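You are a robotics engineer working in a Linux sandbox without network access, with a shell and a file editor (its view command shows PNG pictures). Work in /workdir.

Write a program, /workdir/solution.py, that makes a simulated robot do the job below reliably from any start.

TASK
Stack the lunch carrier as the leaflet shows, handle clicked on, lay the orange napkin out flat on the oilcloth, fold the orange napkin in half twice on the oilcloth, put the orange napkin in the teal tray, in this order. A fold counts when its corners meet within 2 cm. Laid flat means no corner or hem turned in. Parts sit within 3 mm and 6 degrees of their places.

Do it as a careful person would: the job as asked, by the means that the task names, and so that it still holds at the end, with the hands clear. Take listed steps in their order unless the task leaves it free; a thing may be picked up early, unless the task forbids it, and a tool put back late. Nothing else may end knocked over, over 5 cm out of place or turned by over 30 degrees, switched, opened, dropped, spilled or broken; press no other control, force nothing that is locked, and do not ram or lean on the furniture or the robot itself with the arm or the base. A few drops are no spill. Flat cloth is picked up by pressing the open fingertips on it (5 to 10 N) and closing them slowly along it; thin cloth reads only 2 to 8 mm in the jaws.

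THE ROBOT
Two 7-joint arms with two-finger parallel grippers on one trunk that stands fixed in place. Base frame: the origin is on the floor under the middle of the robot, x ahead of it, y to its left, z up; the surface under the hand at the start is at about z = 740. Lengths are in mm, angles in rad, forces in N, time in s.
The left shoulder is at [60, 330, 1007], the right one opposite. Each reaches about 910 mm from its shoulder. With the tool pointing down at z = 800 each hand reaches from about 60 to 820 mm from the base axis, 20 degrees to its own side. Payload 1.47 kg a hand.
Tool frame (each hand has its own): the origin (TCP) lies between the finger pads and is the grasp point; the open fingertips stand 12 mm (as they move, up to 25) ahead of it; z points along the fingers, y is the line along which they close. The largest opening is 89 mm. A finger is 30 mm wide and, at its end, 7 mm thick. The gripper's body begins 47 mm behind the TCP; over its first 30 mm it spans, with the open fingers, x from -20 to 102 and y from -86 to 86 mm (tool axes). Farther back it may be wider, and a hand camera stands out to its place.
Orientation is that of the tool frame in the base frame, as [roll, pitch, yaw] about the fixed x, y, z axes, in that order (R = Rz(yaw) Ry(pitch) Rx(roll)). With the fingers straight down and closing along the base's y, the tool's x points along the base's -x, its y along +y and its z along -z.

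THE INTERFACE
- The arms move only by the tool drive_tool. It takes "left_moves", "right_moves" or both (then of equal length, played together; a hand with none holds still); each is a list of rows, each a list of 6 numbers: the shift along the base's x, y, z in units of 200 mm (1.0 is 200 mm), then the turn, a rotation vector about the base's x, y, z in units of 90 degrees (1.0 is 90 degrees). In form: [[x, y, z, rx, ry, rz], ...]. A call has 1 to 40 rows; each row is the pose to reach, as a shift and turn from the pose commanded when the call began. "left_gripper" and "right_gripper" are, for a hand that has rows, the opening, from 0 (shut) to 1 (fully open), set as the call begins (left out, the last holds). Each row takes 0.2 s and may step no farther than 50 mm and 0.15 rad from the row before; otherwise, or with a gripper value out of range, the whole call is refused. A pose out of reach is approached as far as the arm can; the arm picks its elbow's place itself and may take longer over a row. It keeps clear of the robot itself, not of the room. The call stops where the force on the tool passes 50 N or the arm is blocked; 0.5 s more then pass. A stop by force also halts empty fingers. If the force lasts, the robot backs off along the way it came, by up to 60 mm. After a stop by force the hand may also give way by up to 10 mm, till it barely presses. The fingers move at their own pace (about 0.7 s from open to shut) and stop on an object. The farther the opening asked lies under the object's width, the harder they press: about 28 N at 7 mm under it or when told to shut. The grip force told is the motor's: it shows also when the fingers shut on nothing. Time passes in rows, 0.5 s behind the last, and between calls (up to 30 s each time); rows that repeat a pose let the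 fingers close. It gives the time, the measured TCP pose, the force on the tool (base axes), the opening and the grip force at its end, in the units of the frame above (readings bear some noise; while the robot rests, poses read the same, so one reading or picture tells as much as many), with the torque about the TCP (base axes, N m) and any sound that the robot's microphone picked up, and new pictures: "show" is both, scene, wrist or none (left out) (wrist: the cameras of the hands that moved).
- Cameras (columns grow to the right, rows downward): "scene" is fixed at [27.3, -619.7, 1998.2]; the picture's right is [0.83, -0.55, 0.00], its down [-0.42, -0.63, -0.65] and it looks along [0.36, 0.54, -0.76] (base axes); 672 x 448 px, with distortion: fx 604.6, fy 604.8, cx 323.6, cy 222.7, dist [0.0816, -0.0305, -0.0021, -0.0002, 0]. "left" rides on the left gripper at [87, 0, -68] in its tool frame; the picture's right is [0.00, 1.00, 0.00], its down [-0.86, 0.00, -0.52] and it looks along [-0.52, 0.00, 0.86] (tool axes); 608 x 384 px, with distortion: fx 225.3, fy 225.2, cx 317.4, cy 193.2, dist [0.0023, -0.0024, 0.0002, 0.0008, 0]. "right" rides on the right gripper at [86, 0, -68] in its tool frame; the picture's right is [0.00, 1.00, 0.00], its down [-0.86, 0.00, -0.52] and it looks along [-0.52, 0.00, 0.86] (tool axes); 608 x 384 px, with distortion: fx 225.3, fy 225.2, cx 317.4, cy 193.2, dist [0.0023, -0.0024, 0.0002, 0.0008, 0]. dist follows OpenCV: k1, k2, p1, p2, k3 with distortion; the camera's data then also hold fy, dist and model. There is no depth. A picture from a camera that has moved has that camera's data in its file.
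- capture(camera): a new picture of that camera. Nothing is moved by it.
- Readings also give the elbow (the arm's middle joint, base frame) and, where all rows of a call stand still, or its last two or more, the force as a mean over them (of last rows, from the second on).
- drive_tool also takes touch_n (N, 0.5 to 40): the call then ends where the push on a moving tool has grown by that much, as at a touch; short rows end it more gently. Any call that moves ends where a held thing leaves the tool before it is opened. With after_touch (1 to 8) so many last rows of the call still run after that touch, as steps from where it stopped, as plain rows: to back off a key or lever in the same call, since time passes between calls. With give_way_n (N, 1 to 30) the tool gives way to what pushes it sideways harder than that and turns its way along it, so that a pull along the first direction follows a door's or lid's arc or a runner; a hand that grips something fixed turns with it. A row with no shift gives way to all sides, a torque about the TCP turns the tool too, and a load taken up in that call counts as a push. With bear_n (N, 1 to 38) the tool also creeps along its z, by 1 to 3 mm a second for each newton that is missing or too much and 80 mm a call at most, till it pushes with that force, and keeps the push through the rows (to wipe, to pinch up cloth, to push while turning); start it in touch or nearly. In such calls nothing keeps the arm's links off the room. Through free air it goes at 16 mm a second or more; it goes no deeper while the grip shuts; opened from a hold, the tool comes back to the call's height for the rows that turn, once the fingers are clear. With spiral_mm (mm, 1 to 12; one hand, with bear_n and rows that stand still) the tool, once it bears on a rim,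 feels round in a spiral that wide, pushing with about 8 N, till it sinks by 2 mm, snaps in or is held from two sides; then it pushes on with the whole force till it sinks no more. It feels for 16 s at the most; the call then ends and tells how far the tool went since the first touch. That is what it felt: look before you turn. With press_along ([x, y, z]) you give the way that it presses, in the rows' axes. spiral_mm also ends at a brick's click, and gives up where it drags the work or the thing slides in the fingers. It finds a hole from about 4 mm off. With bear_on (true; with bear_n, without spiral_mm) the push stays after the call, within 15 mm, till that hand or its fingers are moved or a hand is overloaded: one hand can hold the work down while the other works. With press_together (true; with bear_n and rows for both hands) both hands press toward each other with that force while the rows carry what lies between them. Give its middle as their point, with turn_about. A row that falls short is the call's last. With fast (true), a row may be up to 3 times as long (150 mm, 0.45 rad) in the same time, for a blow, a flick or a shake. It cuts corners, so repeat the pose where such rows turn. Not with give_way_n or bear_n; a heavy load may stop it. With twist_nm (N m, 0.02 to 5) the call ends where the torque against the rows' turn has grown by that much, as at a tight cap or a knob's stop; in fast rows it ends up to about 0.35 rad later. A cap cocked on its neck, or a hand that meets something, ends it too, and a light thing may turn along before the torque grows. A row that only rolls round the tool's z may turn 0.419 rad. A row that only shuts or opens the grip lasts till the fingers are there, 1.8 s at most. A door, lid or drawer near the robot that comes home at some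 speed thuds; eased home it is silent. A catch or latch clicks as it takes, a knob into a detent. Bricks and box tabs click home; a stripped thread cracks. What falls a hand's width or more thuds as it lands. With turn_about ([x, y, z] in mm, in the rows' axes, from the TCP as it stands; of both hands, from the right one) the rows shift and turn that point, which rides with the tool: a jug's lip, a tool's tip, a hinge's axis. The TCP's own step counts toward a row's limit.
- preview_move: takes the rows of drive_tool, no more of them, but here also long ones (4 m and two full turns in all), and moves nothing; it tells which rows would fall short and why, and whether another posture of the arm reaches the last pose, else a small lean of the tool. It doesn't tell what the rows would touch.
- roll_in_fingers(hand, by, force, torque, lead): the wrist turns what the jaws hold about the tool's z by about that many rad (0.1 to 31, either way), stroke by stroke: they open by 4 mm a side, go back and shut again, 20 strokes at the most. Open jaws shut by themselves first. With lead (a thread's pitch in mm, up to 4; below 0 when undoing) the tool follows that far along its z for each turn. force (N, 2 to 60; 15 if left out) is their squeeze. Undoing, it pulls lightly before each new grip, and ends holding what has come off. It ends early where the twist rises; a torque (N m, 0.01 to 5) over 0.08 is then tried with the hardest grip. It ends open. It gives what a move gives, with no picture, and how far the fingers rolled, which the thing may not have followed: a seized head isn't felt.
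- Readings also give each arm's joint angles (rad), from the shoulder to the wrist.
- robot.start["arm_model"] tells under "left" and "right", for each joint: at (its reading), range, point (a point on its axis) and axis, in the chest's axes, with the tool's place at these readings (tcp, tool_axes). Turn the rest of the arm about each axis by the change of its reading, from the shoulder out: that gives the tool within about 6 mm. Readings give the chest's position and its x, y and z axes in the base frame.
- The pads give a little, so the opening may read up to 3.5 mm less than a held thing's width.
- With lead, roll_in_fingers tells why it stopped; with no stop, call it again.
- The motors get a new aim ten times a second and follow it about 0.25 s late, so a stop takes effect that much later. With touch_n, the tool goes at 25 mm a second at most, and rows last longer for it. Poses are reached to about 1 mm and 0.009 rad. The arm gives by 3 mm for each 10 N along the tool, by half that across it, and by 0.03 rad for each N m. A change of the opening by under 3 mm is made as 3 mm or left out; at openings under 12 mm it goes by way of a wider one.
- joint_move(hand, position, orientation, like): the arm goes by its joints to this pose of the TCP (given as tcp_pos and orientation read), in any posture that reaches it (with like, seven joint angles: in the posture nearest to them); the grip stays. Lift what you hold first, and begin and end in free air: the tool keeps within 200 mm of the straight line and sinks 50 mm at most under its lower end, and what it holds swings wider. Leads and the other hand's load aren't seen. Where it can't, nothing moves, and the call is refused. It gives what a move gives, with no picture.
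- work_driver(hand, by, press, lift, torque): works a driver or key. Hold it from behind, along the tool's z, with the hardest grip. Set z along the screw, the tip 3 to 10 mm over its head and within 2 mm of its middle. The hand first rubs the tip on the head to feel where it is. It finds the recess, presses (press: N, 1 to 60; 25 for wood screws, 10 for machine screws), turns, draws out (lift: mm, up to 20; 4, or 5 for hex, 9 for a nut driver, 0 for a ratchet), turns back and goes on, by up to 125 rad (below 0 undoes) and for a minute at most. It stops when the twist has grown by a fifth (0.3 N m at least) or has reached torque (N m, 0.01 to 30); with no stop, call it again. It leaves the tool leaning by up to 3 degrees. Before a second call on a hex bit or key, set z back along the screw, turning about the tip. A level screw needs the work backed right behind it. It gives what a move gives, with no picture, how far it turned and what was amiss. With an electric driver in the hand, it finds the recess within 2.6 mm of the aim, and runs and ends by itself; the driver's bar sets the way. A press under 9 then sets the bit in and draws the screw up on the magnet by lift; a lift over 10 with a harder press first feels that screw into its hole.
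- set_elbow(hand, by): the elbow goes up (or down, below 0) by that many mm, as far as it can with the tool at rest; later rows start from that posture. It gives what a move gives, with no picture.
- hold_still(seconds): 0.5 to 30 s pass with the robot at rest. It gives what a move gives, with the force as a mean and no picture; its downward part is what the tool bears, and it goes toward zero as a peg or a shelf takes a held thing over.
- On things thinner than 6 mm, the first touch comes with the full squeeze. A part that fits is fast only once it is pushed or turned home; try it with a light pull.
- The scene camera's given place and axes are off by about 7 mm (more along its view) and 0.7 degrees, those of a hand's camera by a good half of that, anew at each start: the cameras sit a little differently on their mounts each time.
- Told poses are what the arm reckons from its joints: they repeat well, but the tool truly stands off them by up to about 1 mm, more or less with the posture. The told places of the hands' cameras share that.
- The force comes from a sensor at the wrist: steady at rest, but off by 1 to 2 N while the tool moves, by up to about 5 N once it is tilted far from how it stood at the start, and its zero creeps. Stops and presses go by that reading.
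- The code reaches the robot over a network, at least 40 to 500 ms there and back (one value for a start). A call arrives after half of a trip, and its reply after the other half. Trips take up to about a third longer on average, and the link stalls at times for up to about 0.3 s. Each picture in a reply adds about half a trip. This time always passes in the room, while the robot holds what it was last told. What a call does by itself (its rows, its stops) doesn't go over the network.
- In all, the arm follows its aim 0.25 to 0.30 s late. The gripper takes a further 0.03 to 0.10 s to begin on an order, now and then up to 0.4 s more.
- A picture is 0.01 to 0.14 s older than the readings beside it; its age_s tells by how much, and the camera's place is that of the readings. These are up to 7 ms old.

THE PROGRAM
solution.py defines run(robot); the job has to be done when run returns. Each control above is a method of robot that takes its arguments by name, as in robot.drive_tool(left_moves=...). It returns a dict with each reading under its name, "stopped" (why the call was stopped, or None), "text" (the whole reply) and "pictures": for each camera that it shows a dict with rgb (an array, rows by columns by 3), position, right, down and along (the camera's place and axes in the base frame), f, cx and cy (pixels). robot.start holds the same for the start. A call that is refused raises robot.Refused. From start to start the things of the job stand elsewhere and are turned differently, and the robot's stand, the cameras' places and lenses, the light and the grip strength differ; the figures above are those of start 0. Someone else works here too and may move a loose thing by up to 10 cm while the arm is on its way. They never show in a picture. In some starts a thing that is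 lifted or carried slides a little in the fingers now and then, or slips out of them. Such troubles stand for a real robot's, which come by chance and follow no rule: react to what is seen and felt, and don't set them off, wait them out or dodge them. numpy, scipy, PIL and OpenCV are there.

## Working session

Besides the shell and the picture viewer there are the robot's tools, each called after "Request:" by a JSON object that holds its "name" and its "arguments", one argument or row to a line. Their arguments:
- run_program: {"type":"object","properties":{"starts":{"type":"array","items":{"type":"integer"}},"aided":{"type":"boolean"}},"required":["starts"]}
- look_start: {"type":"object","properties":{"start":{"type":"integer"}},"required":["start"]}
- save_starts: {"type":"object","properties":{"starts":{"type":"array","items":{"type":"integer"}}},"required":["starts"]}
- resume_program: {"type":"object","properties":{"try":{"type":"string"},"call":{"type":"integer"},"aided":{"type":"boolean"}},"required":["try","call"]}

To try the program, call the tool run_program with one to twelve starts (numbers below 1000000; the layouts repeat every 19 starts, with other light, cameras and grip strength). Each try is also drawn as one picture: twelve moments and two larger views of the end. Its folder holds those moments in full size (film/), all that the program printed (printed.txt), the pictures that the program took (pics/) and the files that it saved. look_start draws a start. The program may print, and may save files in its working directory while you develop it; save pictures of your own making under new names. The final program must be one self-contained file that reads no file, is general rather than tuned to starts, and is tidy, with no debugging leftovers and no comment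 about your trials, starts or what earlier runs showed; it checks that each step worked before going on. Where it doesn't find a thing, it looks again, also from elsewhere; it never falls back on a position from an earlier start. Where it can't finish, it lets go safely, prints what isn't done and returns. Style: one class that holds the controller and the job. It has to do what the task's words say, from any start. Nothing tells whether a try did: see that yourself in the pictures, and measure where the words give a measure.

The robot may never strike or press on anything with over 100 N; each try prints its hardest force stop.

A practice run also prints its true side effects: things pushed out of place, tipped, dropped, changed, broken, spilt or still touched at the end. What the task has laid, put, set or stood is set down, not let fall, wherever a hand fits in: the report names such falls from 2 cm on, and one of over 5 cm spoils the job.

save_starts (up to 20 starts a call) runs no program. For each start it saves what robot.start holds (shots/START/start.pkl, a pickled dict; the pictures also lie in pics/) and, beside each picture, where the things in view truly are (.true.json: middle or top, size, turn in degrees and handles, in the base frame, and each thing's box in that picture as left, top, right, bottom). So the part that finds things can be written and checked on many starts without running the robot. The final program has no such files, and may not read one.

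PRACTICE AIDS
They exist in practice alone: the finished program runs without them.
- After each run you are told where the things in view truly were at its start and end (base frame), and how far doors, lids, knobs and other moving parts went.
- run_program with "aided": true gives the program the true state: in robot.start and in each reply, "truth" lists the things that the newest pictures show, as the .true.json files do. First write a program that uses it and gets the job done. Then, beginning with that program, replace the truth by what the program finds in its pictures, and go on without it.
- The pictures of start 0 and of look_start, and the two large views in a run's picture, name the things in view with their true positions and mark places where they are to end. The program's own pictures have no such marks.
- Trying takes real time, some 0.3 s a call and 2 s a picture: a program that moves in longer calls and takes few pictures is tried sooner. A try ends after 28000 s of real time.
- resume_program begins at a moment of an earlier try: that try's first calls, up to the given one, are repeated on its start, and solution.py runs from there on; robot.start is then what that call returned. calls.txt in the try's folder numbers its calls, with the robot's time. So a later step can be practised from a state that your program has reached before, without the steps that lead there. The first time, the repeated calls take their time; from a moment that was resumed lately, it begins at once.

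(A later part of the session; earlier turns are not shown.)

```bash
cd /workdir; cat src/20_camera.py src/30_edges.py
```

```text
    # ---------------------------------------------------------------- pictures

    def make_view(self, hand, picture):
        left, _, right = np.linalg.svd(np.column_stack([picture["right"], picture["down"], picture["along"]]))
        told = vec(*picture["position"]), left @ right
        view = SimpleNamespace(
            hand=hand, told=told, pose=nudged(told, self.mount[hand]), tool=self.pose(hand), gap=self.gap(hand),
            image=cv2.GaussianBlur(picture["rgb"].astype(np.float32), (0, 0), 0.7), dist=vec(*picture["dist"]),
            matrix=np.array([[picture["f"], 0, picture["cx"]], [0, picture["fy"], picture["cy"]], [0, 0, 1.0]]))
        view.free = self.beside_fingers(view)
        if hand not in self.gains:
            self.gains[hand] = self.balance(view)
        view.image *= self.gains[hand]
        return view

    def balance(self, view):
        """Gains for a camera's colours that take its cast out of the table's wood."""
        _, colours, seen = self.top_view(view, TABLE)
        casts = np.column_stack(self.tints(colours[seen])[:2]) - WOOD
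        red, blue = np.median(casts[norm(casts) < 0.22], 0)
        return np.exp([-red, 0, -blue])

    def look(self, hand):
        return self.make_view(hand, self.robot.capture(camera=hand)["pictures"][hand])

    def lookout(self, hand, target, height, rotation):
        """Tool pose at a height from which the hand's camera looks at a target, as nearly as the arm can."""
        eye, along = rotation @ CAMERA_PLACE, rotation @ CAMERA_ALONG
        return self.within_reach(hand, (target + along * (height + eye[2] - target[2]) / along[2] - eye, rotation))

    def look_at(self, hand, target, height, rotation, **options):
        self.travel(hand, self.lookout(hand, target, height, rotation), **options)
        return self.look(hand)

    @staticmethod
    def project(view, points):
        q = (points - view.pose[0]) @ view.pose[1]
        x, y = (np.clip(q[..., k] / np.maximum(q[..., 2], 1e-3), -2.5, 2.5) for k in (0, 1))
        k1, k2, p1, p2 = view.dist[:4]
        r2 = x * x + y * y
        radial = 1 + k1 * r2 + k2 * r2 * r2
        bent = np.stack([x * radial + 2 * p1 * x * y + p2 * (r2 + 2 * x * x),
                         y * radial + 2 * p2 * x * y + p1 * (r2 + 2 * y * y)], -1)
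        return bent * np.diag(view.matrix)[:2] + view.matrix[:2, 2]

    @staticmethod
    def rays(view, pixels):
        flat = cv2.undistortPoints(np.asarray(pixels, float).reshape(-1, 1, 2), view.matrix, view.dist)[:, 0]
        return unit(np.column_stack([flat, np.ones(len(flat))]) @ view.pose[1].T)

    def on_level(self, view, pixels, z):
        rays = self.rays(view, pixels)
        return view.pose[0] + rays * ((z - view.pose[0][2]) / np.minimum(rays[:, 2:], -1e-3))

    @staticmethod
    def pick(image, pixels):
        """Values of an image at pixels of any array shape; zero outside it."""
        flat = pixels.reshape(-1, 2).astype(np.float32)
        padded = np.pad(flat, ((0, -len(flat) % 256), (0, 0))).reshape(-1, 256, 2)
        values = cv2.remap(image, padded, None, cv2.INTER_LINEAR).reshape(-1, *image.shape[2:])
        return values[:len(flat)].reshape(pixels.shape[:-1] + image.shape[2:])

    def colours(self, view, points):
        """The colours seen toward points, and which of these are in the picture and clear of the fingers."""
        pixels = self.project(view, points)
        return self.pick(view.image, pixels), self.pick(view.free, pixels) > 0.99

    def gripper_boxes(self, gap):
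        """Rough boxes round the fingers and their links, as (x, y, z) ranges in the tool frame."""
        tip, inner = self.tip_length(gap), gap / 2
        boxes = [((-45, 45), (-55, 55), (-240, -88))]
        for side in (1, -1):
            boxes += [((-16, 16), (side * inner, side * (inner + 8)), (tip - 22, tip)),
                      ((-16, 16), (side * inner, side * (inner + 14)), (tip - 45, tip - 22)),
                      ((-20, 20), (side * (inner - 4), side * (inner + 24)), (tip - 62, tip - 45)),
                      ((-20, 20), (0, side * (inner + 42)), (-88, tip - 62))]
        return boxes

    @lru_cache
    def hand_model(self, gap):
        """Boxes round the gripper and its camera, and points all through them."""
        boxes = self.gripper_boxes(gap) + [((70, 103), (-16, 16), (-88, -47)), ((30, 90), (-12, 12), (-130, -80))]
        return np.array(boxes), np.vstack([box_corners(*(np.linspace(a, b, max(int(abs(b - a) / 18), 1) + 2) for a, b in box))
                                           for box in boxes])

    def beside_fingers(self, view):
        """Mask of the part of a hand's picture that its own gripper leaves free."""
        free = np.ones(view.image.shape[:2], np.uint8)
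        for box in self.gripper_boxes(view.gap)[1:] + [((-37, 37), (-40, 40), (-80, -76))]:
            corners = self.project(view, apply(view.tool, box_corners(*box)))
            cv2.fillConvexPoly(free, cv2.convexHull(corners.astype(np.int32)), 0)
        free[-30:] = 0
        return cv2.erode(free, np.ones((7, 7), np.uint8), borderValue=0).astype(np.float32)

    @staticmethod
    def tints(colours):
        """Log ratios of red and of blue to green, and log brightness."""
        log = np.log(colours + 8)
        return log[..., 0] - log[..., 1], log[..., 2] - log[..., 1], log[..., 1]

    def top_view(self, view, z):
        """A level over the table as a grid of spots 2 mm apart, their colours and which of them are in view."""
        spots = grid(np.arange(280, 900, 2), np.arange(-460, 800, 2), z)
        return (spots, *self.colours(view, spots))

    @staticmethod
    def blobs(mask, least):
        """The connected patches of a mask with at least so many cells, the largest first."""
        labels = ndimage.label(ndimage.binary_opening(mask))[0]
        sizes = np.bincount(labels.ravel())
        return [labels == k for k in np.argsort(-sizes) if k and sizes[k] >= least]

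    # ---------------------------------------------------------------- the oilcloth, and the cameras' mounts

    def yellow(self, colours):
        red, blue, light = self.tints(colours)
        return (red > -0.12) & (red < 0.26) & (blue < -0.55 - red) & (light > 4.0)

    def find_dots(self, view):
        """Centres of the oilcloth's dots in a picture."""
        ground = cv2.medianBlur(view.image.astype(np.uint8), 13).astype(np.float32)
        red, blue, _ = self.tints(ground)
        inside = ndimage.binary_erosion((abs(red - 0.07) < 0.22) & (blue < -0.4) & (view.free > 0), iterations=6)
        rise = view.image[..., 2] - ground[..., 2]
        dots = []
        for v, u in zip(*np.nonzero(inside & (rise > 12) & (rise == ndimage.maximum_filter(rise, 9)))):
            patch = rise[v - 6:v + 7, u - 6:u + 7] - 0.4 * rise[v, u]
            labels = ndimage.label(patch > 0)[0]
            blob = labels == labels[6, 6]
            if blob[1:-1, 1:-1].sum() == blob.sum():
                dots.append(vec(u - 6, v - 6) + ndimage.center_of_mass(blob * patch)[::-1])
        return np.array(dots)

    def camera_from_dots(self, view):
        """The camera's pose in the frame of the dot lattice, and the cells of the dots; None if they are too few."""
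        dots = self.find_dots(view)
        if len(dots) < 20:
            return None
        spots = self.on_level(view, dots, TABLE)
        links = (spots[:, None] - spots[None]).reshape(-1, 3)
        links = links[abs(norm(links) - DOT_PITCH.mean()) < 5]
        angle = np.degrees(np.angle(np.sum((links[:, 0] + 1j * links[:, 1]) ** 4))) / 4
        results = []
        for yaw in (angle, angle + 90):
            seed = spots[np.argmin(norm(spots - np.median(spots, 0)))]
            trial = SimpleNamespace(**vars(view))
            trial.pose = chain(inverse((seed, turn(UP, yaw))), view.pose)
            for radius, tolerance in ((100, 9), (150, 6), (400, 5), (400, 1.5)):
                flat = self.on_level(trial, dots, 0)[:, :2]
                cells = np.round(flat / DOT_PITCH)
                good = (norm(flat) < radius) & (norm(flat - cells * DOT_PITCH) < tolerance)
                if good.sum() < 8:
                    break
                points, start = np.column_stack([cells * DOT_PITCH, 0 * cells[:, 0]])[good], trial.pose

                def misfit(change):
                    trial.pose = nudged(start, change)
                    return (self.project(trial, points) - dots[good]).ravel()

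                fit = least_squares(misfit, np.zeros(6), loss="cauchy", f_scale=0.4, x_scale="jac")
                trial.pose = nudged(start, fit.x)
            else:
                results.append((np.median(abs(fit.fun)) * len(dots) / good.sum(), good.sum(), trial.pose, cells[good]))
        best = min(results, key=lambda result: result[0], default=None)
        return best[2:] if best and best[0] < 0.4 and best[1] >= 18 else None

    def solve_mounts(self, sightings):
        """Fit both cameras' mounting errors and the oilcloth's pose to (view, camera pose on the lattice, cells)."""
        def lattice(view, seen, mount):
            return chain(nudged(view.told, mount), inverse(seen))

        def mounts(x):
            return {LEFT: x[:6], RIGHT: x[6:12]}

        def misfit(x):
            errors = [x[:12] / np.tile([10, 10, 10, 0.03, 0.03, 0.03], 2)]
            for view, seen, _ in sightings:
                eye = nudged(view.told, mounts(x)[view.hand])
                tilt = Rotation.from_matrix(turn(UP, -x[14]) @ eye[1] @ seen[1].T)
                half_turn = turn(UP, 180 * round(tilt.magnitude() / np.pi))
                offset = turn(UP, -x[14]) @ (eye[0] - vec(x[12], x[13], TABLE)) - half_turn @ seen[0]
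                errors += [np.r_[wrap(offset[:2], DOT_PITCH), offset[2]] / 0.6,
                           (tilt * Rotation.from_matrix(half_turn)).as_rotvec() / 0.001]
            return np.concatenate(errors)

        first = lattice(*sightings[0][:2], np.zeros(6))
        x = np.r_[np.zeros(12), first[0][:2], wrap(heading(first[1][:, 0]), 180)]
        x = least_squares(misfit, x, loss="soft_l1", f_scale=2, x_scale="jac").x
        self.mount = mounts(x)
        frame = vec(x[12], x[13], TABLE), turn(UP, x[14])
        cells = np.vstack([
            np.round(apply(chain(inverse(frame), lattice(view, seen, self.mount[view.hand])),
                           np.column_stack([own * DOT_PITCH, 0 * own[:, 0]]))[:, :2] / DOT_PITCH)
            for view, seen, own in sightings])
        middle = [max(range(-8, 9), key=lambda k: np.sum(abs(column - k) <= 4)) for column in cells.T]
        self.oilcloth = apply(frame, np.r_[middle * DOT_PITCH, 0]), frame[1]

    def calibrate(self):
        """Find the oilcloth and learn from its dots how the cameras sit on the hands."""
        self.move_both({hand: [(at_height(self.pose(hand)[0], SAFE_HEIGHT + 30), facing(180))] for hand in OTHER},
                       {hand: 0 for hand in OTHER})
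        for target in (vec(540, 300, TABLE), vec(540, 100, TABLE), vec(540, 520, TABLE)):
            spots, colours, seen = self.top_view(self.look_at(LEFT, target, 1060, facing(180, 20)), TABLE)
            cloth = self.blobs(self.yellow(colours) & seen, 10000)
            if cloth:
                break
        else:
            raise RuntimeError("the oilcloth wasn't found")
        middle, sightings = spots[cloth[0]].mean(0), []
        for hand, views in CALIBRATION_VIEWS.items():
            for x, y, yaw, pitch in views:
                view = self.look_at(hand, middle + (x, y, 0), SAFE_HEIGHT, facing(yaw, pitch))
                seen = self.camera_from_dots(view)
                if seen:
                    sightings.append((view, *seen))
                if sum(sighting[0].hand == hand for sighting in sightings) == 3:
                    break
            if hand == LEFT:
                self.park(hand)
        if {sighting[0].hand for sighting in sightings} != {LEFT, RIGHT}:
            raise RuntimeError("the oilcloth's dots couldn't be made out")
        self.solve_mounts(sightings)

    # ---------------------------------------------------------------- fitting shapes to pictures

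    def trace(self, view, pose, shape):
        """Where the camera sees a shape's edges: their points in its frame, pixels, outward normals and visibility."""
        points, tangents, width, height, end = shape.edges[:, :15].reshape(-1, 5, 3).transpose(1, 0, 2)
        eye = apply(inverse(pose), view.pose[0])
        across = np.cross(unit(points - eye), tangents)
        outward = unit(across) * np.where((across * end).sum(1) < 0, -1, 1)[:, None]
        points = points + outward * shape.edges[:, 15:16] + sum(
            half * np.sign((half * outward).sum(1))[:, None] for half in (width, height))
        pixels, ahead, outside = (self.project(view, apply(pose, points + step)) for step in (0, tangents, outward))
        normals = unit(ahead - pixels)[:, ::-1] * [-1, 1]
        normals *= np.sign((normals * (outside - pixels)).sum(1))[:, None]
        sight = points[:, None] + unit(eye - points)[:, None] * np.arange(4, 200, 6)[:, None]
        hidden = ((norm(sight[..., :2]) < POT_RADIUS + 1) & (sight[..., 2] < shape.body_height)).any(1)
        side_on = ~end.any(1) | (abs((across * end).sum(1)) > 0.6)
        return points, pixels, normals, side_on & ~hidden & (self.pick(view.free, pixels) > 0.99)

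    def edge_hits(self, view, pose, shape, span):
        """For each edge sample, the best matching pixel within span of it and how well it matches."""
        points, pixels, normals, seen = self.trace(view, pose, shape)
        offsets = np.arange(-span - 1, span + 1.1, 0.5)
        lines = pixels[:, None] + normals[:, None] * offsets[:, None]
        profiles = sum(self.pick(view.image, lines + normals[:, None, ::-1] * [-k, k]) for k in (-1, 0, 1)) / 3
        slopes = (profiles[:, 2:] - profiles[:, :-2]) / (profiles.mean((1, 2)) + 20)[:, None, None]
        red, blue = (tint[:, 2:] - tint[:, :-2] for tint in self.tints(profiles)[:2])
        strength = np.choose(shape.edges[:, 16:].astype(int),
                             [norm(slopes) / 1.7, slopes[..., 0], -1.5 * red - 0.7 * blue, red])
        before, peak, after = strength[:, :-2], strength[:, 1:-1], strength[:, 2:]
        merit = np.maximum(peak, 0) * (peak >= before) * (peak >= after)
        best = np.arange(len(merit)), np.argmax(merit * np.exp(-0.7 * (offsets[2:-2] / span) ** 2), 1)
        bend = np.minimum(before + after - 2 * peak, -1e-6)[best]
        offset = offsets[2:-2][best[1]] + 0.25 * np.clip((before - after)[best] / bend, -1, 1)
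        return SimpleNamespace(points=points, pixels=pixels + normals * offset[:, None], normals=normals, seen=seen,
                               weight=np.clip((merit[best] - 0.02) / 0.05, 0, 1) * seen)

    def support(self, views, pose, shape, span=1.0):
        """The share of a shape's visible edges that the pictures bear out."""
        hits = [self.edge_hits(view, pose, shape, span) for view in views]
        return sum(hit.weight.sum() for hit in hits) / max(sum(hit.seen.sum() for hit in hits), len(shape.edges) / 4)

    def fit_shape(self, views, pose, shape, freedom=ON_TABLE, spans=(5, 3, 2, 1.5)):
        """Refine a shape's pose; freedom is how far it may be off along and about its own axes."""
        start, x = pose, np.zeros(6)
        scale = np.r_[freedom[:3], np.radians(freedom[3:])]
        for span in spans:
            hits = [self.edge_hits(view, nudged(start, x * scale), shape, span) for view in views]

            def misfit(trial):
                moved = nudged(start, trial * scale)
                return np.concatenate([((self.project(view, apply(moved, hit.points)) - hit.pixels) * hit.normals).sum(1)
                                       for view, hit in zip(views, hits)])

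            for tolerance in (span, span / 2, span / 4):
                errors = misfit(x)
                slopes = np.column_stack([misfit(x + step) - errors for step in 1e-3 * np.eye(6)]) / 1e-3
                weights = np.concatenate([hit.weight for hit in hits]) / (1 + (errors / tolerance) ** 2)
                x = x - np.linalg.solve(slopes.T * weights @ slopes + 2 * np.eye(6), slopes.T * weights @ errors + 2 * x)
        return nudged(start, x * scale)

    def best_turn(self, views, pose, shape, angles):
        """The turn of a shape about its own z axis that the pictures bear out best."""
        poses = [(pose[0], pose[1] @ turn(UP, angle)) for angle in angles]
        scores = [self.support(views, candidate, shape, 1.5) for candidate in poses]
        return poses[np.argmax(ndimage.uniform_filter1d(scores, 3, mode="nearest"))]
```

```bash
cd /workdir; cat src/40_parts.py
```

```text
    # ---------------------------------------------------------------- finding the parts

    def tiers(self):
        return min(len(self.stack), 3)

    def carrier_edges(self):
        """The edges that show the carrier's turn, those of its round top, and the height of its body."""
        level = TIER * (self.tiers() - 1)
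        marks = bar_edges(HANDLE_FOOT) if HANDLE in self.stack else rod_edges(level + 45.6 if level else 20)
        if LID not in self.stack:
            top = [rim_edges(level)]
        else:
            top = [disc_edges(level + TIER)] + [knob_edges(level + TIER)] * (HANDLE not in self.stack)
        return marks, np.vstack(top), level + POT_HEIGHT - 2

    def shape_of(self, name):
        if name != CARRIER:
            return SHAPES[name]
        marks, top, height = self.carrier_edges()
        return shape(marks, top, SOCKET.edges, body_height=height)

    def past_load(self, view):
        """The view without the part of it that the hand's load hides."""
        held = self.held[view.hand]
        if not held:
            return view
        free = np.ones_like(view.free)
        for corners in BULK[held.name]:
            pixels = self.project(view, apply(chain(view.tool, held.pose), corners))
            cv2.fillConvexPoly(free, cv2.convexHull(pixels.astype(np.int32)), 0)
        return SimpleNamespace(**{**vars(view), "free": view.free * cv2.erode(free, np.ones((9, 9)))})

    @staticmethod
    def ring_mean(feature, inner, outer):
        """Mean of a top view's feature over a ring round each spot."""
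        radius = norm(grid(np.arange(-70, 71, 2), np.arange(-70, 71, 2), 0))
        ring = (radius >= inner) & (radius <= outer)
        return cv2.filter2D(feature.astype(np.float32), -1, ring / ring.sum(), borderType=cv2.BORDER_CONSTANT)

    @staticmethod
    def peaks(spots, score, least):
        cells = (score > least) & (score == ndimage.maximum_filter(score, 25))
        return spots[cells][np.argsort(-score[cells])][:6]

    def spot_rim(self, view, name, foot):
        """An open pot standing at a height, found by its dark rim and told from the others by what is in it."""
        spots, colours, seen = self.top_view(view, foot + 52)
        light = np.log(colours[..., 0] + 8)
        groove = np.clip((ndimage.grey_closing(light, 7) - light) / 0.3, 0, 1) * seen
        score = (self.ring_mean(groove, 52, 55) - self.ring_mean(groove, 60, 64) / 2) / np.maximum(
            self.ring_mean(seen, 52, 55), 0.6)
        for centre in self.peaks(spots, score, 0.35):
            food = seen & (norm(spots - centre) < 25)
            if food.sum() < 40:
                continue
            red, blue, _ = self.tints(np.median(colours[food], 0))
            if name == (YELLOW if red < 0.16 else RED if red + blue > 0.2 else CARRIER):
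                pose = self.fit_shape([view], (at_height(centre, foot), np.eye(3)), RIM)
                if self.support([view], pose, RIM) > 0.6:
                    return pose
        return None

    def spot_lid(self, view, foot=TABLE):
        spots, colours, seen = self.top_view(view, foot + 8)
        red, blue, light = self.tints(colours)
        pale = (abs(red) < 0.14) & (blue > -0.32) & (light > 4.3) & seen
        share = [self.ring_mean(pale, *ring) / np.maximum(self.ring_mean(seen, *ring), 0.5)
                 for ring in ((34, 52), (60, 68))]
        for centre in self.peaks(spots, share[0] - share[1] / 2, 0.6):
            outline = DISC if HANDLE in self.stack else SHAPES[LID]
            pose = self.fit_shape([view], (at_height(centre, foot), np.eye(3)), outline, spans=(8, 5, 3, 2))
            knob, visible = self.colours(view, apply(pose, 28 * UP))
            dark = visible and knob[1] < 0.65 * np.median(colours[seen & (norm(spots - centre) < 45), 1])
            knobbed = HANDLE in self.stack or dark and self.support([view], pose, KNOB, 2.5) > 0.6
            if knobbed and self.support([view], pose, outline) > 0.6:
                return pose
        return None

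    def spot_pot(self, view, name):
        pose = self.spot_rim(view, name, TABLE)
        return pose and self.best_turn([view], pose, EARS, np.arange(0, 180, 1.5))

    def spot_carrier(self, view):
        level = TIER * (self.tiers() - 1)
        if LID in self.stack:
            top = self.spot_lid(view, TABLE + level + TIER)
        else:
            top = self.spot_rim(view, self.stack[-1], TABLE + level)
        if not top:
            return None
        known = self.parts.get(CARRIER, top)[1]
        whole = self.shape_of(CARRIER)
        pose = self.best_turn([view], (at_height(top[0], TABLE), known), whole, np.arange(-90, 90, 1.5))
        pose = self.fit_shape([view], pose, whole, spans=(3, 2))
        if self.edge_hits(view, pose, shape(self.carrier_edges()[0], body_height=whole.body_height), 1).weight.sum() < 30:
            return None
        sides = [pose, (pose[0], pose[1] @ turn(UP, 180))]
        marks = [self.socket_mark(view, side, whole.body_height) for side in sides]
        if CARRIER in self.parts or max(marks) > 0.25:
            return sides[int(marks[1] > marks[0] + 0.25)]
        return None

    def strips(self, view, z, matches, length):
        """Middle and heading of each narrow patch of about this length whose tints match."""
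        spots, colours, seen = self.top_view(view, z)
        red, blue, _ = self.tints(colours)
        wood = seen & (red > 0.08) & (red < 0.36) & (blue > -0.62) & (blue < -0.28)
        if not wood.any():
            return
        for blob in self.blobs(matches(red - np.median(red[wood]), blue - np.median(blue[wood])) & seen, length):
            points = spots[blob] - spots[blob].mean(0)
            along, across = np.linalg.svd(points, full_matrices=False)[2][:2]
            ends = np.percentile(points @ along, (0, 100))
            if 0.9 < np.ptp(ends) / length < 1.25 and np.ptp(points @ across) < 40:
                yield spots[blob].mean(0) + along * ends.mean(), heading(along)

    def spot_handle(self, view):
        """The handle, standing on its caps or lying on either side."""
        def reddish(red, blue):
            return (red > 0.06) & (red < 0.42) & (red + blue > 0.12)

        for middle, yaw in self.strips(view, TABLE + 18, reddish, 154):
            options = []
            for roll, height in ((0, 22), (90, 9), (-90, 9)):
                rotation = turn(UP, yaw) @ turn(X, roll)
                pose = at_height(middle, TABLE + height) - 22 * rotation[:, 2], rotation
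                pose = self.fit_shape([view], pose, BAR, self.lying(pose), (8, 5, 3, 2))
                caps, seen = self.colours(view, apply(pose, box_corners((-71, -65, 65, 71), [0], (4, 7, 10))) + 5 * UP)
                red, blue, _ = self.tints(caps[seen])
                shine = np.sum(red - blue < 0.37) / max(seen.sum(), 6) if roll else 0.6
                if self.support([view], pose, BAR, 1.5) > 0.55:
                    options.append((shine, roll, pose))
            if options:
                return max(options)[2]
        return None

    def spot_spoon(self, view):
        for middle, yaw in self.strips(view, TABLE + 6, lambda red, blue: (red < -0.4) & (blue < 0.1), 86):
            for along in (toward(yaw), -toward(yaw)):
                pose = at_height(middle - 43 * along, TABLE + 6), axes(along, np.cross(UP, along))
                bowl, seen = self.colours(view, apply(pose, box_corners((-9, 9), [0], (116, 128, 140))))
                red, blue, _ = self.tints(bowl)
                if np.mean((abs(red) < 0.15) & (blue > -0.3) & seen) > 0.6:
                    return self.fit_shape([view], pose, SHAPES[SPOON], self.lying(pose))
        return None

    @staticmethod
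    def lying(pose):
        """How far a part that rests on the table in this pose may be off, along and about its own axes."""
        upright = abs(pose[1][2]) > 0.7
        return np.r_[np.where(upright, 0.3, 20), np.where(upright, 10, 0.02)]

    def socket_mark(self, view, pose, body_height):
        """How clearly the socket's dark mouth shows where a pose of the carrier has it."""
        hits = self.edge_hits(view, pose, shape(SOCKET.edges, body_height=body_height), 1.5)
        return np.quantile(hits.weight, 0.3)

    def spot(self, name, view):
        """Look for a part anywhere in a picture and note its pose; returns whether it was found."""
        finders = {CARRIER: self.spot_carrier, LID: self.spot_lid, HANDLE: self.spot_handle, SPOON: self.spot_spoon}
        pose = finders[name](view) if name in finders else self.spot_pot(view, name)
        if pose:
            self.parts[name] = self.fit_shape([view], pose, self.shape_of(name), self.lying(pose), (3, 2, 1.5))
        return bool(pose)

    def track(self, name, view, least=0.58):
        """Refine a part's pose from a picture; returns whether it is still about where it was."""
        view, outline = self.past_load(view), self.shape_of(name)
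        pose = self.fit_shape([view], self.parts[name], outline, np.minimum(self.lying(self.parts[name]), 2))
        there = self.support([view], pose, outline) > least
        if there:
            self.parts[name] = pose
        return there

    def notice(self, name, view):
        """Note a part's new place if a picture happens to show that it has been moved."""
        known = self.parts[name]
        if self.spot(name, view) and norm(self.parts[name][0] - known[0]) < 5:
            self.parts[name] = known

    def glance(self, name, hand, places):
        """Look for a part at each (x, y, yaw of the camera) till it is found; returns whether it was."""
        self.clear_for(hand)
        return any(self.spot(name, self.look_at(hand, vec(x, y, TABLE), 1040, facing(yaw, 20), gap=0))
                   for x, y, yaw in places)

    def around(self, name):
        """Places to look at so that a part shows beside the fingers, from several sides."""
        return [(*(self.parts[name][0] + 60 * toward(yaw))[:2], yaw) for yaw in (180, 120, 240)]

    def search(self, name, hand=RIGHT):
        """Look for a part where it was last seen, then all over the table."""
        if not self.glance(name, hand, (self.around(name) if name in self.parts else []) + SEARCH_VIEWS):
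            raise RuntimeError(f"the {name} wasn't found")
```

```bash
cd /workdir; cat src/50_carrier.py
```

```text
    # ---------------------------------------------------------------- picking and placing

    def posts(self, without=None):
        """What stands on the table, as rows of x, y, radius and top of upright cylinders."""
        rows = []
        for name, pose in self.parts.items():
            if name == CARRIER:
                top = POT_HEIGHT + TIER * (self.tiers() - 1)
                own = [(0, 0, POT_RADIUS, top + 8 * (LID in self.stack)), (0, SOCKET_OFFSET, 10, SOCKET_HEIGHT)]
                own += [(x, 0, *size) for x in (ROD_OFFSET, -ROD_OFFSET) for size in ((3, ROD_HEIGHT), (15, top - 8))]
                own += [(x, 0, 12, HANDLE_FOOT + 30) for x in range(-68, 69, 17)] * (HANDLE in self.stack)
                own += [(0, SOCKET_OFFSET, 24, 160)] * (SPOON in self.stack)
            elif name in (RED, YELLOW):
                own = [(x, 0, 14, 46) for x in (ROD_OFFSET, -ROD_OFFSET)]
                own += [(0, 0, POT_RADIUS, POT_HEIGHT)] * (name != without)
            else:
                continue
            rows += [(*apply(pose, (x, y, 0))[:2], radius, TABLE + top) for x, y, radius, top in own]
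        return np.array(rows)

    @staticmethod
    def room(points, posts):
        """Least distance between points and the posts."""
        points = points[:, None]
        return np.maximum(norm(points[..., :2] - posts[:, :2]) - posts[:, 2], points[..., 2] - posts[:, 3]).min()

    def clearance(self, pose, gap, posts):
        """Least distance between the gripper at a pose and the posts."""
        return self.room(apply(pose, self.hand_model(gap)[1]), posts)

    def ease(self, hand, pose):
        """How comfortably an arm takes a pose; below zero it can't."""
        return min(self.spare_reach(hand, pose) / 2, (self.spare_twist(hand, pose) - 10) / 2)

    def clear_for(self, hand):
        """Park the other hand if it is over the work."""
        other = OTHER[hand]
        if self.pose(other)[0][1] * np.sign(SHOULDER[other][1]) < 450:
            self.park(other)

    def take(self, name, choose, gap, widths):
        """Pick a part up with the grasp that choose offers; returns the hand that holds it."""
        self.search(name)
        for _ in range(5):
            hand, planned = choose(None)
            self.clear_for(hand)
            above = self.within_reach(hand, shifted(planned, 110 * UP))
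            self.travel(hand, above, gap=gap)
            view = self.look(hand)
            if not (self.track(name, view, 0.75) or self.spot(name, view)):
                self.search(name, hand)
                continue
            for neighbour in set(self.parts) & {CARRIER, RED, YELLOW} - {name}:
                self.notice(neighbour, view)
            grasp = choose((hand, planned))[1]
            if norm(grasp[0] - planned[0]) < 12 and angle_between(grasp[1], planned[1]) < 10:
                break
        else:
            raise RuntimeError(f"the {name} doesn't stay put")
        back = -grasp[1][:, 2]
        self.go(hand, self.within_reach(hand, shifted(grasp, 70 * back)), shifted(grasp, 30 * back), step=25, rest=1)
        if self.move(hand, grasp, touch_n=6, rest=1) and self.error(hand, grasp) > 4:
            raise RuntimeError(f"the fingers met something over the {name}")
        self.set_gap(hand, 0, 2)
        if not widths[0] < self.gap(hand) < widths[1]:
            self.set_gap(hand, gap, 2)
            raise RuntimeError(f"the fingers didn't close on the {name}")
        found = self.parts.pop(name)
        self.held[hand] = SimpleNamespace(name=name, pose=chain(inverse(self.pose(hand)), found), origin=found, gap=gap)
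        self.go(hand, shifted(self.pose(hand), 15 * UP), step=8)
        return hand

    def best_grasp(self, name, candidates, gap, planned):
        """Of (grasp, pose at the carrier, merit), the one with most room and reach; a planned one is kept to."""
        posts, options = self.posts(name), []
        for grasp, over, merit in candidates:
            room = self.clearance(grasp, gap, posts) - 2
            for hand in planned[:1] if planned else OTHER:
                ease = max(self.ease(hand, pose) for pose in over)
                margin = min(room, self.ease(hand, grasp), ease, 10)
                bonus = merit + (hand == RIGHT) + min(ease, 40) / 20
                if planned:
                    bonus -= angle_between(grasp[1], planned[1][1]) / 2 + norm(grasp[0] - planned[1][0]) / 8
                options.append((margin + bonus + 30 * min(margin, 0), margin, hand, grasp))
        _, margin, hand, grasp = max(options, key=lambda option: option[0])
        if margin < -1 and not planned:
            raise RuntimeError(f"no hand can get at the {name}")
        return hand, grasp

    def gauge(self, hand, views, freedom):
        """Measure how the hand's load sits in the fingers; it may have slid down and tipped in them."""
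        held, tool = self.held[hand], self.pose(hand)
        outline, best = SHAPES[held.name], (0, None)
        for slip in SLIPS:
            for spans in ((4, 3, 2), (8, 5, 3, 2), (20, 14, 9, 5, 3, 2)):
                pose = self.fit_shape(views, chain(nudged(tool, slip), held.pose), outline, freedom, spans)
                support = self.support(views, pose, outline, 1.5)
                if support > best[0] + 0.04:
                    best = support, pose
            if best[0] > 0.82:
                break
        if best[0] < 0.68:
            raise RuntimeError(f"the {held.name} isn't in the fingers as it should be")
        held.pose = chain(inverse(tool), best[1])

    def tool_for(self, hand, pose):
        """The tool pose that brings the hand's load to a pose."""
        return chain(pose, inverse(self.held[hand].pose))

    def let_go(self, hand):
        """Open the fingers and draw them back off the load."""
        self.set_gap(hand, self.held[hand].gap, 2)
        self.held[hand] = None
        pose = self.pose(hand)
        self.go(hand, *(self.within_reach(hand, shifted(pose, -back * pose[1][:, 2])) for back in (20, 40, 60)))

    def set_down(self, hand, pose):
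        """Lower the hand's load, from close above, to a pose on the table, and let go."""
        self.parts[self.held[hand].name] = pose
        self.lower(hand, shifted(pose, 20 * UP), pose)
        self.let_go(hand)

    def put_back(self, hand):
        """Set the hand's load down where it came from, if it is still in the fingers."""
        held = self.held[hand]
        self.parts[held.name] = held.origin
        if self.gap(hand) > 0.5:
            self.clear_for(hand)
            self.travel(hand, self.tool_for(hand, shifted(held.origin, 60 * UP)), CARRY_HEIGHT)
            self.set_down(hand, held.origin)
        self.held[hand] = None

    # ---------------------------------------------------------------- stacking the carrier

    def seat(self, height, angle=0.0):
        """The pose of a part whose foot is at a height over the carrier's, turned by an angle against it."""
        return chain(self.parts[CARRIER], (height * UP, turn(UP, angle)))

    def line_up(self, hand, measure):
        """Hold the load over the carrier and measure both; returns the angle at which it is to go on."""
        for _ in range(3):
            overs = {angle: self.tool_for(hand, self.seat(ROD_HEIGHT + 12, angle)) for angle in (0, 180)}
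            angle = max(overs, key=lambda a: min(self.ease(hand, shifted(overs[a], -20 * UP)), 25)
                        - angle_between(overs[a][1], self.pose(hand)[1]) / 90)
            over = self.within_reach(hand, overs[angle])
            self.clear_for(hand)
            self.travel(hand, over, CARRY_HEIGHT)
            view = self.look(hand)
            measure(view)
            if self.track(CARRIER, view, 0.5):
                return angle
            self.travel(hand, self.within_reach(hand, shifted(over, 20 * UP - 60 * over[1][:, 0])), CARRY_HEIGHT)
            if self.track(CARRIER, self.look(hand), 0.5):
                self.travel(hand, over, CARRY_HEIGHT)
                return angle
            self.search(CARRIER, OTHER[hand])
        raise RuntimeError("the carrier doesn't stay put")

    def lower(self, hand, start, end):
        """Lower the load from one pose toward another till it touches; returns how far above that it is then."""
        ready = self.tool_for(hand, start)
        if self.pose(hand)[0][2] > ready[0][2] + 20:
            self.go(hand, shifted(ready, 15 * UP), step=20)
        self.go(hand, ready, step=8, rest=2)
        self.settle(hand, ready)
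        self.move(hand, self.tool_for(hand, shifted(end, -6 * UP)), touch_n=4, step=8)
        return self.height_over(hand, end)

    def height_over(self, hand, pose):
        return chain(self.pose(hand), self.held[hand].pose)[0][2] - pose[0][2]

    def feel_in(self, hand, end, radius):
        """Push the load, which has touched short of its end pose, on lightly; on a rim, let it feel its way."""
        for search in ({}, {"spiral_mm": radius}):
            if self.height_over(hand, end) > 3:
                self.drive(**{hand + "_moves": [[0.0] * 6] * 8}, bear_n=7, press_along=[0, 0, -1], **search)

    def put_on(self, hand, start, foot, measure):
        """Lower the load onto the carrier from one height of its foot to another, and let go there."""
        for _ in range(2):
            angle = self.line_up(hand, measure)
            end = self.seat(foot, angle)
            if self.lower(hand, self.seat(start, angle), end) < 15:
                self.feel_in(hand, end, 3)
            if abs(self.height_over(hand, end)) <= 3:
                return self.let_go(hand)
        raise RuntimeError(f"the {self.held[hand].name} doesn't go down onto the carrier")

    def pot_grasp(self, name, planned):
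        """A pinch on the pot's wall, best at right angles to its ears."""
        candidates = []
        for angle in np.arange(0, 360, 7.5):
            for side in (90, -90):
                local = 52.5 * toward(angle) + (POT_HEIGHT + 5) * UP, facing(angle + side)
                overs = [chain(self.seat(ROD_HEIGHT - 25, flip), local) for flip in (0, 180)]
                candidates.append((chain(self.parts[name], local), overs, 3 * abs(toward(angle)[1])))
        return self.best_grasp(name, candidates, POT_GAP, planned)

    def put_pot(self, name):
        hand = self.take(name, lambda planned: self.pot_grasp(name, planned), POT_GAP, (0.5, 10))
        self.put_on(hand, ROD_HEIGHT - 38, TIER * self.tiers(), lambda view: self.gauge(hand, [view], (3, 3, 3, 4, 4, 3)))

    def lid_grasp(self, planned):
        grasps = [(self.parts[LID][0] + 38.5 * UP, facing(yaw)) for yaw in range(0, 360, 10)]
        overs = [chain(self.seat(ROD_HEIGHT + 48), (0 * UP, facing(yaw))) for yaw in (0, 180)]
        candidates = [(grasp, overs, -angle_between(grasp[1], facing(160)) / 60) for grasp in grasps]
        return self.best_grasp(LID, candidates, 44, planned)

    def put_lid(self):
        hand = self.take(LID, self.lid_grasp, 44, (14, 26))
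        held = self.held[hand]
        held.pose = held.pose[0], held.pose[1] @ turn(UP, heading(held.pose[1][0]))
        self.put_on(hand, 3 * TIER + 16, 3 * TIER, lambda view: self.gauge(hand, [view], (2, 2, 2, 3, 3, 0.01)))

    def handle_grasp(self, planned):
        """A pinch across the bar, best upright and in its middle; a lying handle's has to clear the lid's knob later."""
        pose, candidates = self.parts[HANDLE], []
        standing = pose[1][2, 2] > 0.7
        for offset, flip, lean in product((0, -22, 22, -44, 44) if standing else (-34, 34), (0, 180), (0, -12, 12, -24, 24)):
            rotation = turn(pose[1][:, 0], lean) @ facing(heading(pose[1][:, 0]) + flip)
            grasp = apply(pose, (offset, 0, 22)) - (12 if standing else 18 + abs(lean) / 4) * rotation[:, 2], rotation
            overs = [chain(self.seat(ROD_HEIGHT, angle), chain(inverse(pose), grasp)) for angle in (0, 180)]
            candidates.append((grasp, [grasp] if lean else overs, -abs(lean) - abs(offset) / 10))
        return self.best_grasp(HANDLE, candidates, 34, planned)

    def gauge_handle(self, hand):
        """Let the other camera look down on a handle that is held from the side: a slide would take it off the rods."""
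        if self.pose(hand)[1][2, 2] > -0.5:
            watcher, height = OTHER[hand], CARRY_HEIGHT + 90
            self.travel(watcher, self.lookout(watcher, self.seat(ROD_HEIGHT)[0] - 50 * X, height, facing(180, 17)), height, gap=0)
            self.gauge(hand, [self.look(watcher)], (6, 6, 0.1, 0.1, 0.1, 6))
            self.park(watcher)

    def put_handle(self):
        """Set the handle on the rods; one that only a leaning hand can get at is first moved clear of the carrier."""
        hand = self.take(HANDLE, self.handle_grasp, 30, (10, 24))
        self.sounds = ""
        away = self.tilt(self.pose(hand))
        if norm(away) > 0.1:
            self.set_down(hand, shifted(self.held[hand].origin, 40 * unit(away)))
            hand = self.take(HANDLE, self.handle_grasp, 30, (10, 24))
        self.put_on(hand, ROD_HEIGHT + 6, HANDLE_FOOT + 2, lambda _: self.gauge_handle(hand))

    def click_handle(self):
        """Press on the handle with the shut fingers till its catch is heard."""
        self.search(CARRIER)
        for offset in (0, 45, -45):
            options = [(hand, chain(self.seat(HANDLE_FOOT + 30 + self.tip_length(0), angle), (offset * X, DOWN)))
                       for hand in OTHER for angle in (0, 180)]
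            hand, top = max(options, key=lambda option: min(self.ease(*option), 20) + (option[0] == RIGHT)
                            - angle_between(option[1][1], self.pose(option[0])[1]) / 360)
            self.clear_for(hand)
            self.travel(hand, shifted(top, 15 * UP), gap=0)
            if not self.move(hand, shifted(top, -4 * UP), touch_n=5, step=5):
                raise RuntimeError("the handle isn't where it was seen")
            self.set_gap(hand, 0, 12, bear_n=36, press_along=[0, 0, -1])
            self.go(hand, shifted(top, 30 * UP), step=15)
            if self.has_clicked():
                return

    def has_clicked(self):
        return "snap" in self.sounds or "click" in self.sounds

    def spoon_grasp(self, planned):
        """A pinch on the grip with the camera toward the bowl, leaning a little toward the carrier's free side."""
        pose = self.parts[SPOON]
        along = pose[1][:, 2]
        lean = 6 * np.sign(np.cross(UP, self.parts[CARRIER][0] - pose[0]) @ along)
        rotation = turn(along, lean) @ facing(heading(along) + 180)
        return RIGHT, (apply(pose, 40 * UP) - 21.5 * rotation[:, 2], rotation)

    def hand_over_spoon(self):
        """The right hand stands the spoon upright in the air, and the left one takes it by the bowl."""
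        self.travel(RIGHT, shifted(SPOON_WATCH, (0, 90, 30)))
        self.gauge(RIGHT, [self.look(RIGHT)], (3, 3, 3, 4, 4, 0.01))
        spoon = chain(self.pose(RIGHT), self.held[RIGHT].pose)
        spoon = spoon[0], axes(spoon[1][:, 2], X)
        local = max(((145 * UP, facing(yaw)) for yaw in (180, 0)), key=lambda local: min(
            self.spare_twist(LEFT, chain(pose, local)) for pose in (spoon, self.spoon_seat(0))))
        grasp = chain(spoon, local)
        self.travel(LEFT, shifted(grasp, 50 * UP), grasp[0][2] + 50, gap=40)
        self.go(LEFT, grasp, touch_n=4, rest=1)
        self.set_gap(LEFT, 0, 2)
        if self.gap(LEFT) < 0.5:
            raise RuntimeError("the left hand missed the spoon")
        rest = apply(self.oilcloth, (-110, -150, 6)), turn(X, -65) @ turn(UP, 90)
        self.held[LEFT] = SimpleNamespace(name=SPOON, pose=inverse(local), origin=rest, gap=18)
        self.set_gap(RIGHT, 50, 2)
        self.held[RIGHT] = None
        self.go(RIGHT, SPOON_WATCH, rest=2)

    def gauge_spoon(self):
        """Let both cameras measure how the spoon hangs from the left hand."""
        upright = SPOON_WATCH[0] + (0, 112, -10), np.eye(3)
        self.travel(LEFT, self.tool_for(LEFT, upright), 1110)
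        if self.error(RIGHT, SPOON_WATCH) > 5:
            self.travel(RIGHT, SPOON_WATCH)
        self.gauge(LEFT, [self.look(LEFT), self.look(RIGHT)], (25, 25, 5, 12, 12, 0.01))
        self.park(RIGHT)

    def spoon_is_in(self):
        """Whether the left camera sees the green grip go into the socket's mouth."""
        points = apply(self.parts[CARRIER], [(0, SOCKET_OFFSET, SOCKET_HEIGHT + z) for z in (4, 10, -30, -37)])
        red, _, _ = self.tints(self.colours(self.look(LEFT), points)[0])
        return list(red < -0.3) == [True, True, False, False]

    def spoon_seat(self, rise):
        return chain(self.parts[CARRIER], (vec(0, SOCKET_OFFSET, SPOON_FOOT + rise), np.eye(3)))

    def put_spoon(self):
        self.take(SPOON, self.spoon_grasp, 20, (6, 14))
        self.hand_over_spoon()
        for _ in range(4):
            self.gauge_spoon()
            over = self.tool_for(LEFT, self.spoon_seat(SOCKET_HEIGHT + 15))
            along = self.parts[CARRIER][1][:, 0]
            beside = shifted(over, 130 * along * np.sign(along @ (SHOULDER[LEFT] - over[0])))
            self.travel(LEFT, shifted(beside, 160 * UP), over[0][2] + 160)
            if not self.track(CARRIER, self.look(LEFT), 0.45):
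                self.search(CARRIER)
                self.park(RIGHT)
                continue
            self.go(LEFT, beside, over, step=30, rest=2)
            self.track(CARRIER, self.look(LEFT), 0.45)
            if self.lower(LEFT, self.spoon_seat(SOCKET_HEIGHT + 3), self.spoon_seat(0)) > 10:
                self.feel_in(LEFT, self.spoon_seat(0), 5)
            if self.height_over(LEFT, self.spoon_seat(0)) < 15 and self.spoon_is_in():
                return self.let_go(LEFT)
            self.go(LEFT, (at_height(self.pose(LEFT)[0], over[0][2]), over[1]), beside, step=30)
        raise RuntimeError("the spoon doesn't go into its socket")

    def sits(self, name):
        """Look whether a part is in its place on the carrier, and note it if so."""
        self.stack.append(name)
        places = self.around(CARRIER) + SEARCH_VIEWS * (name not in self.parts)
        if self.attempt(lambda: self.glance(CARRIER, RIGHT, places)):
            self.parts.pop(name, None)
        else:
            self.stack.pop()
        return name in self.stack

    def stack_carrier(self):
        for name in (CARRIER, YELLOW):
            self.search(name)
        for name, put in ((RED, lambda: self.put_pot(RED)), (YELLOW, lambda: self.put_pot(YELLOW)),
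                          (LID, self.put_lid), (HANDLE, self.put_handle)):
            self.achieve(f"the {name} isn't on the carrier", put, lambda: self.sits(name))
        self.achieve("the handle isn't clicked on", self.click_handle, self.has_clicked)
        self.achieve("the spoon isn't in its socket", self.put_spoon,
                     lambda: SPOON not in self.parts and self.spoon_is_in())
        self.stack.append(SPOON)
```

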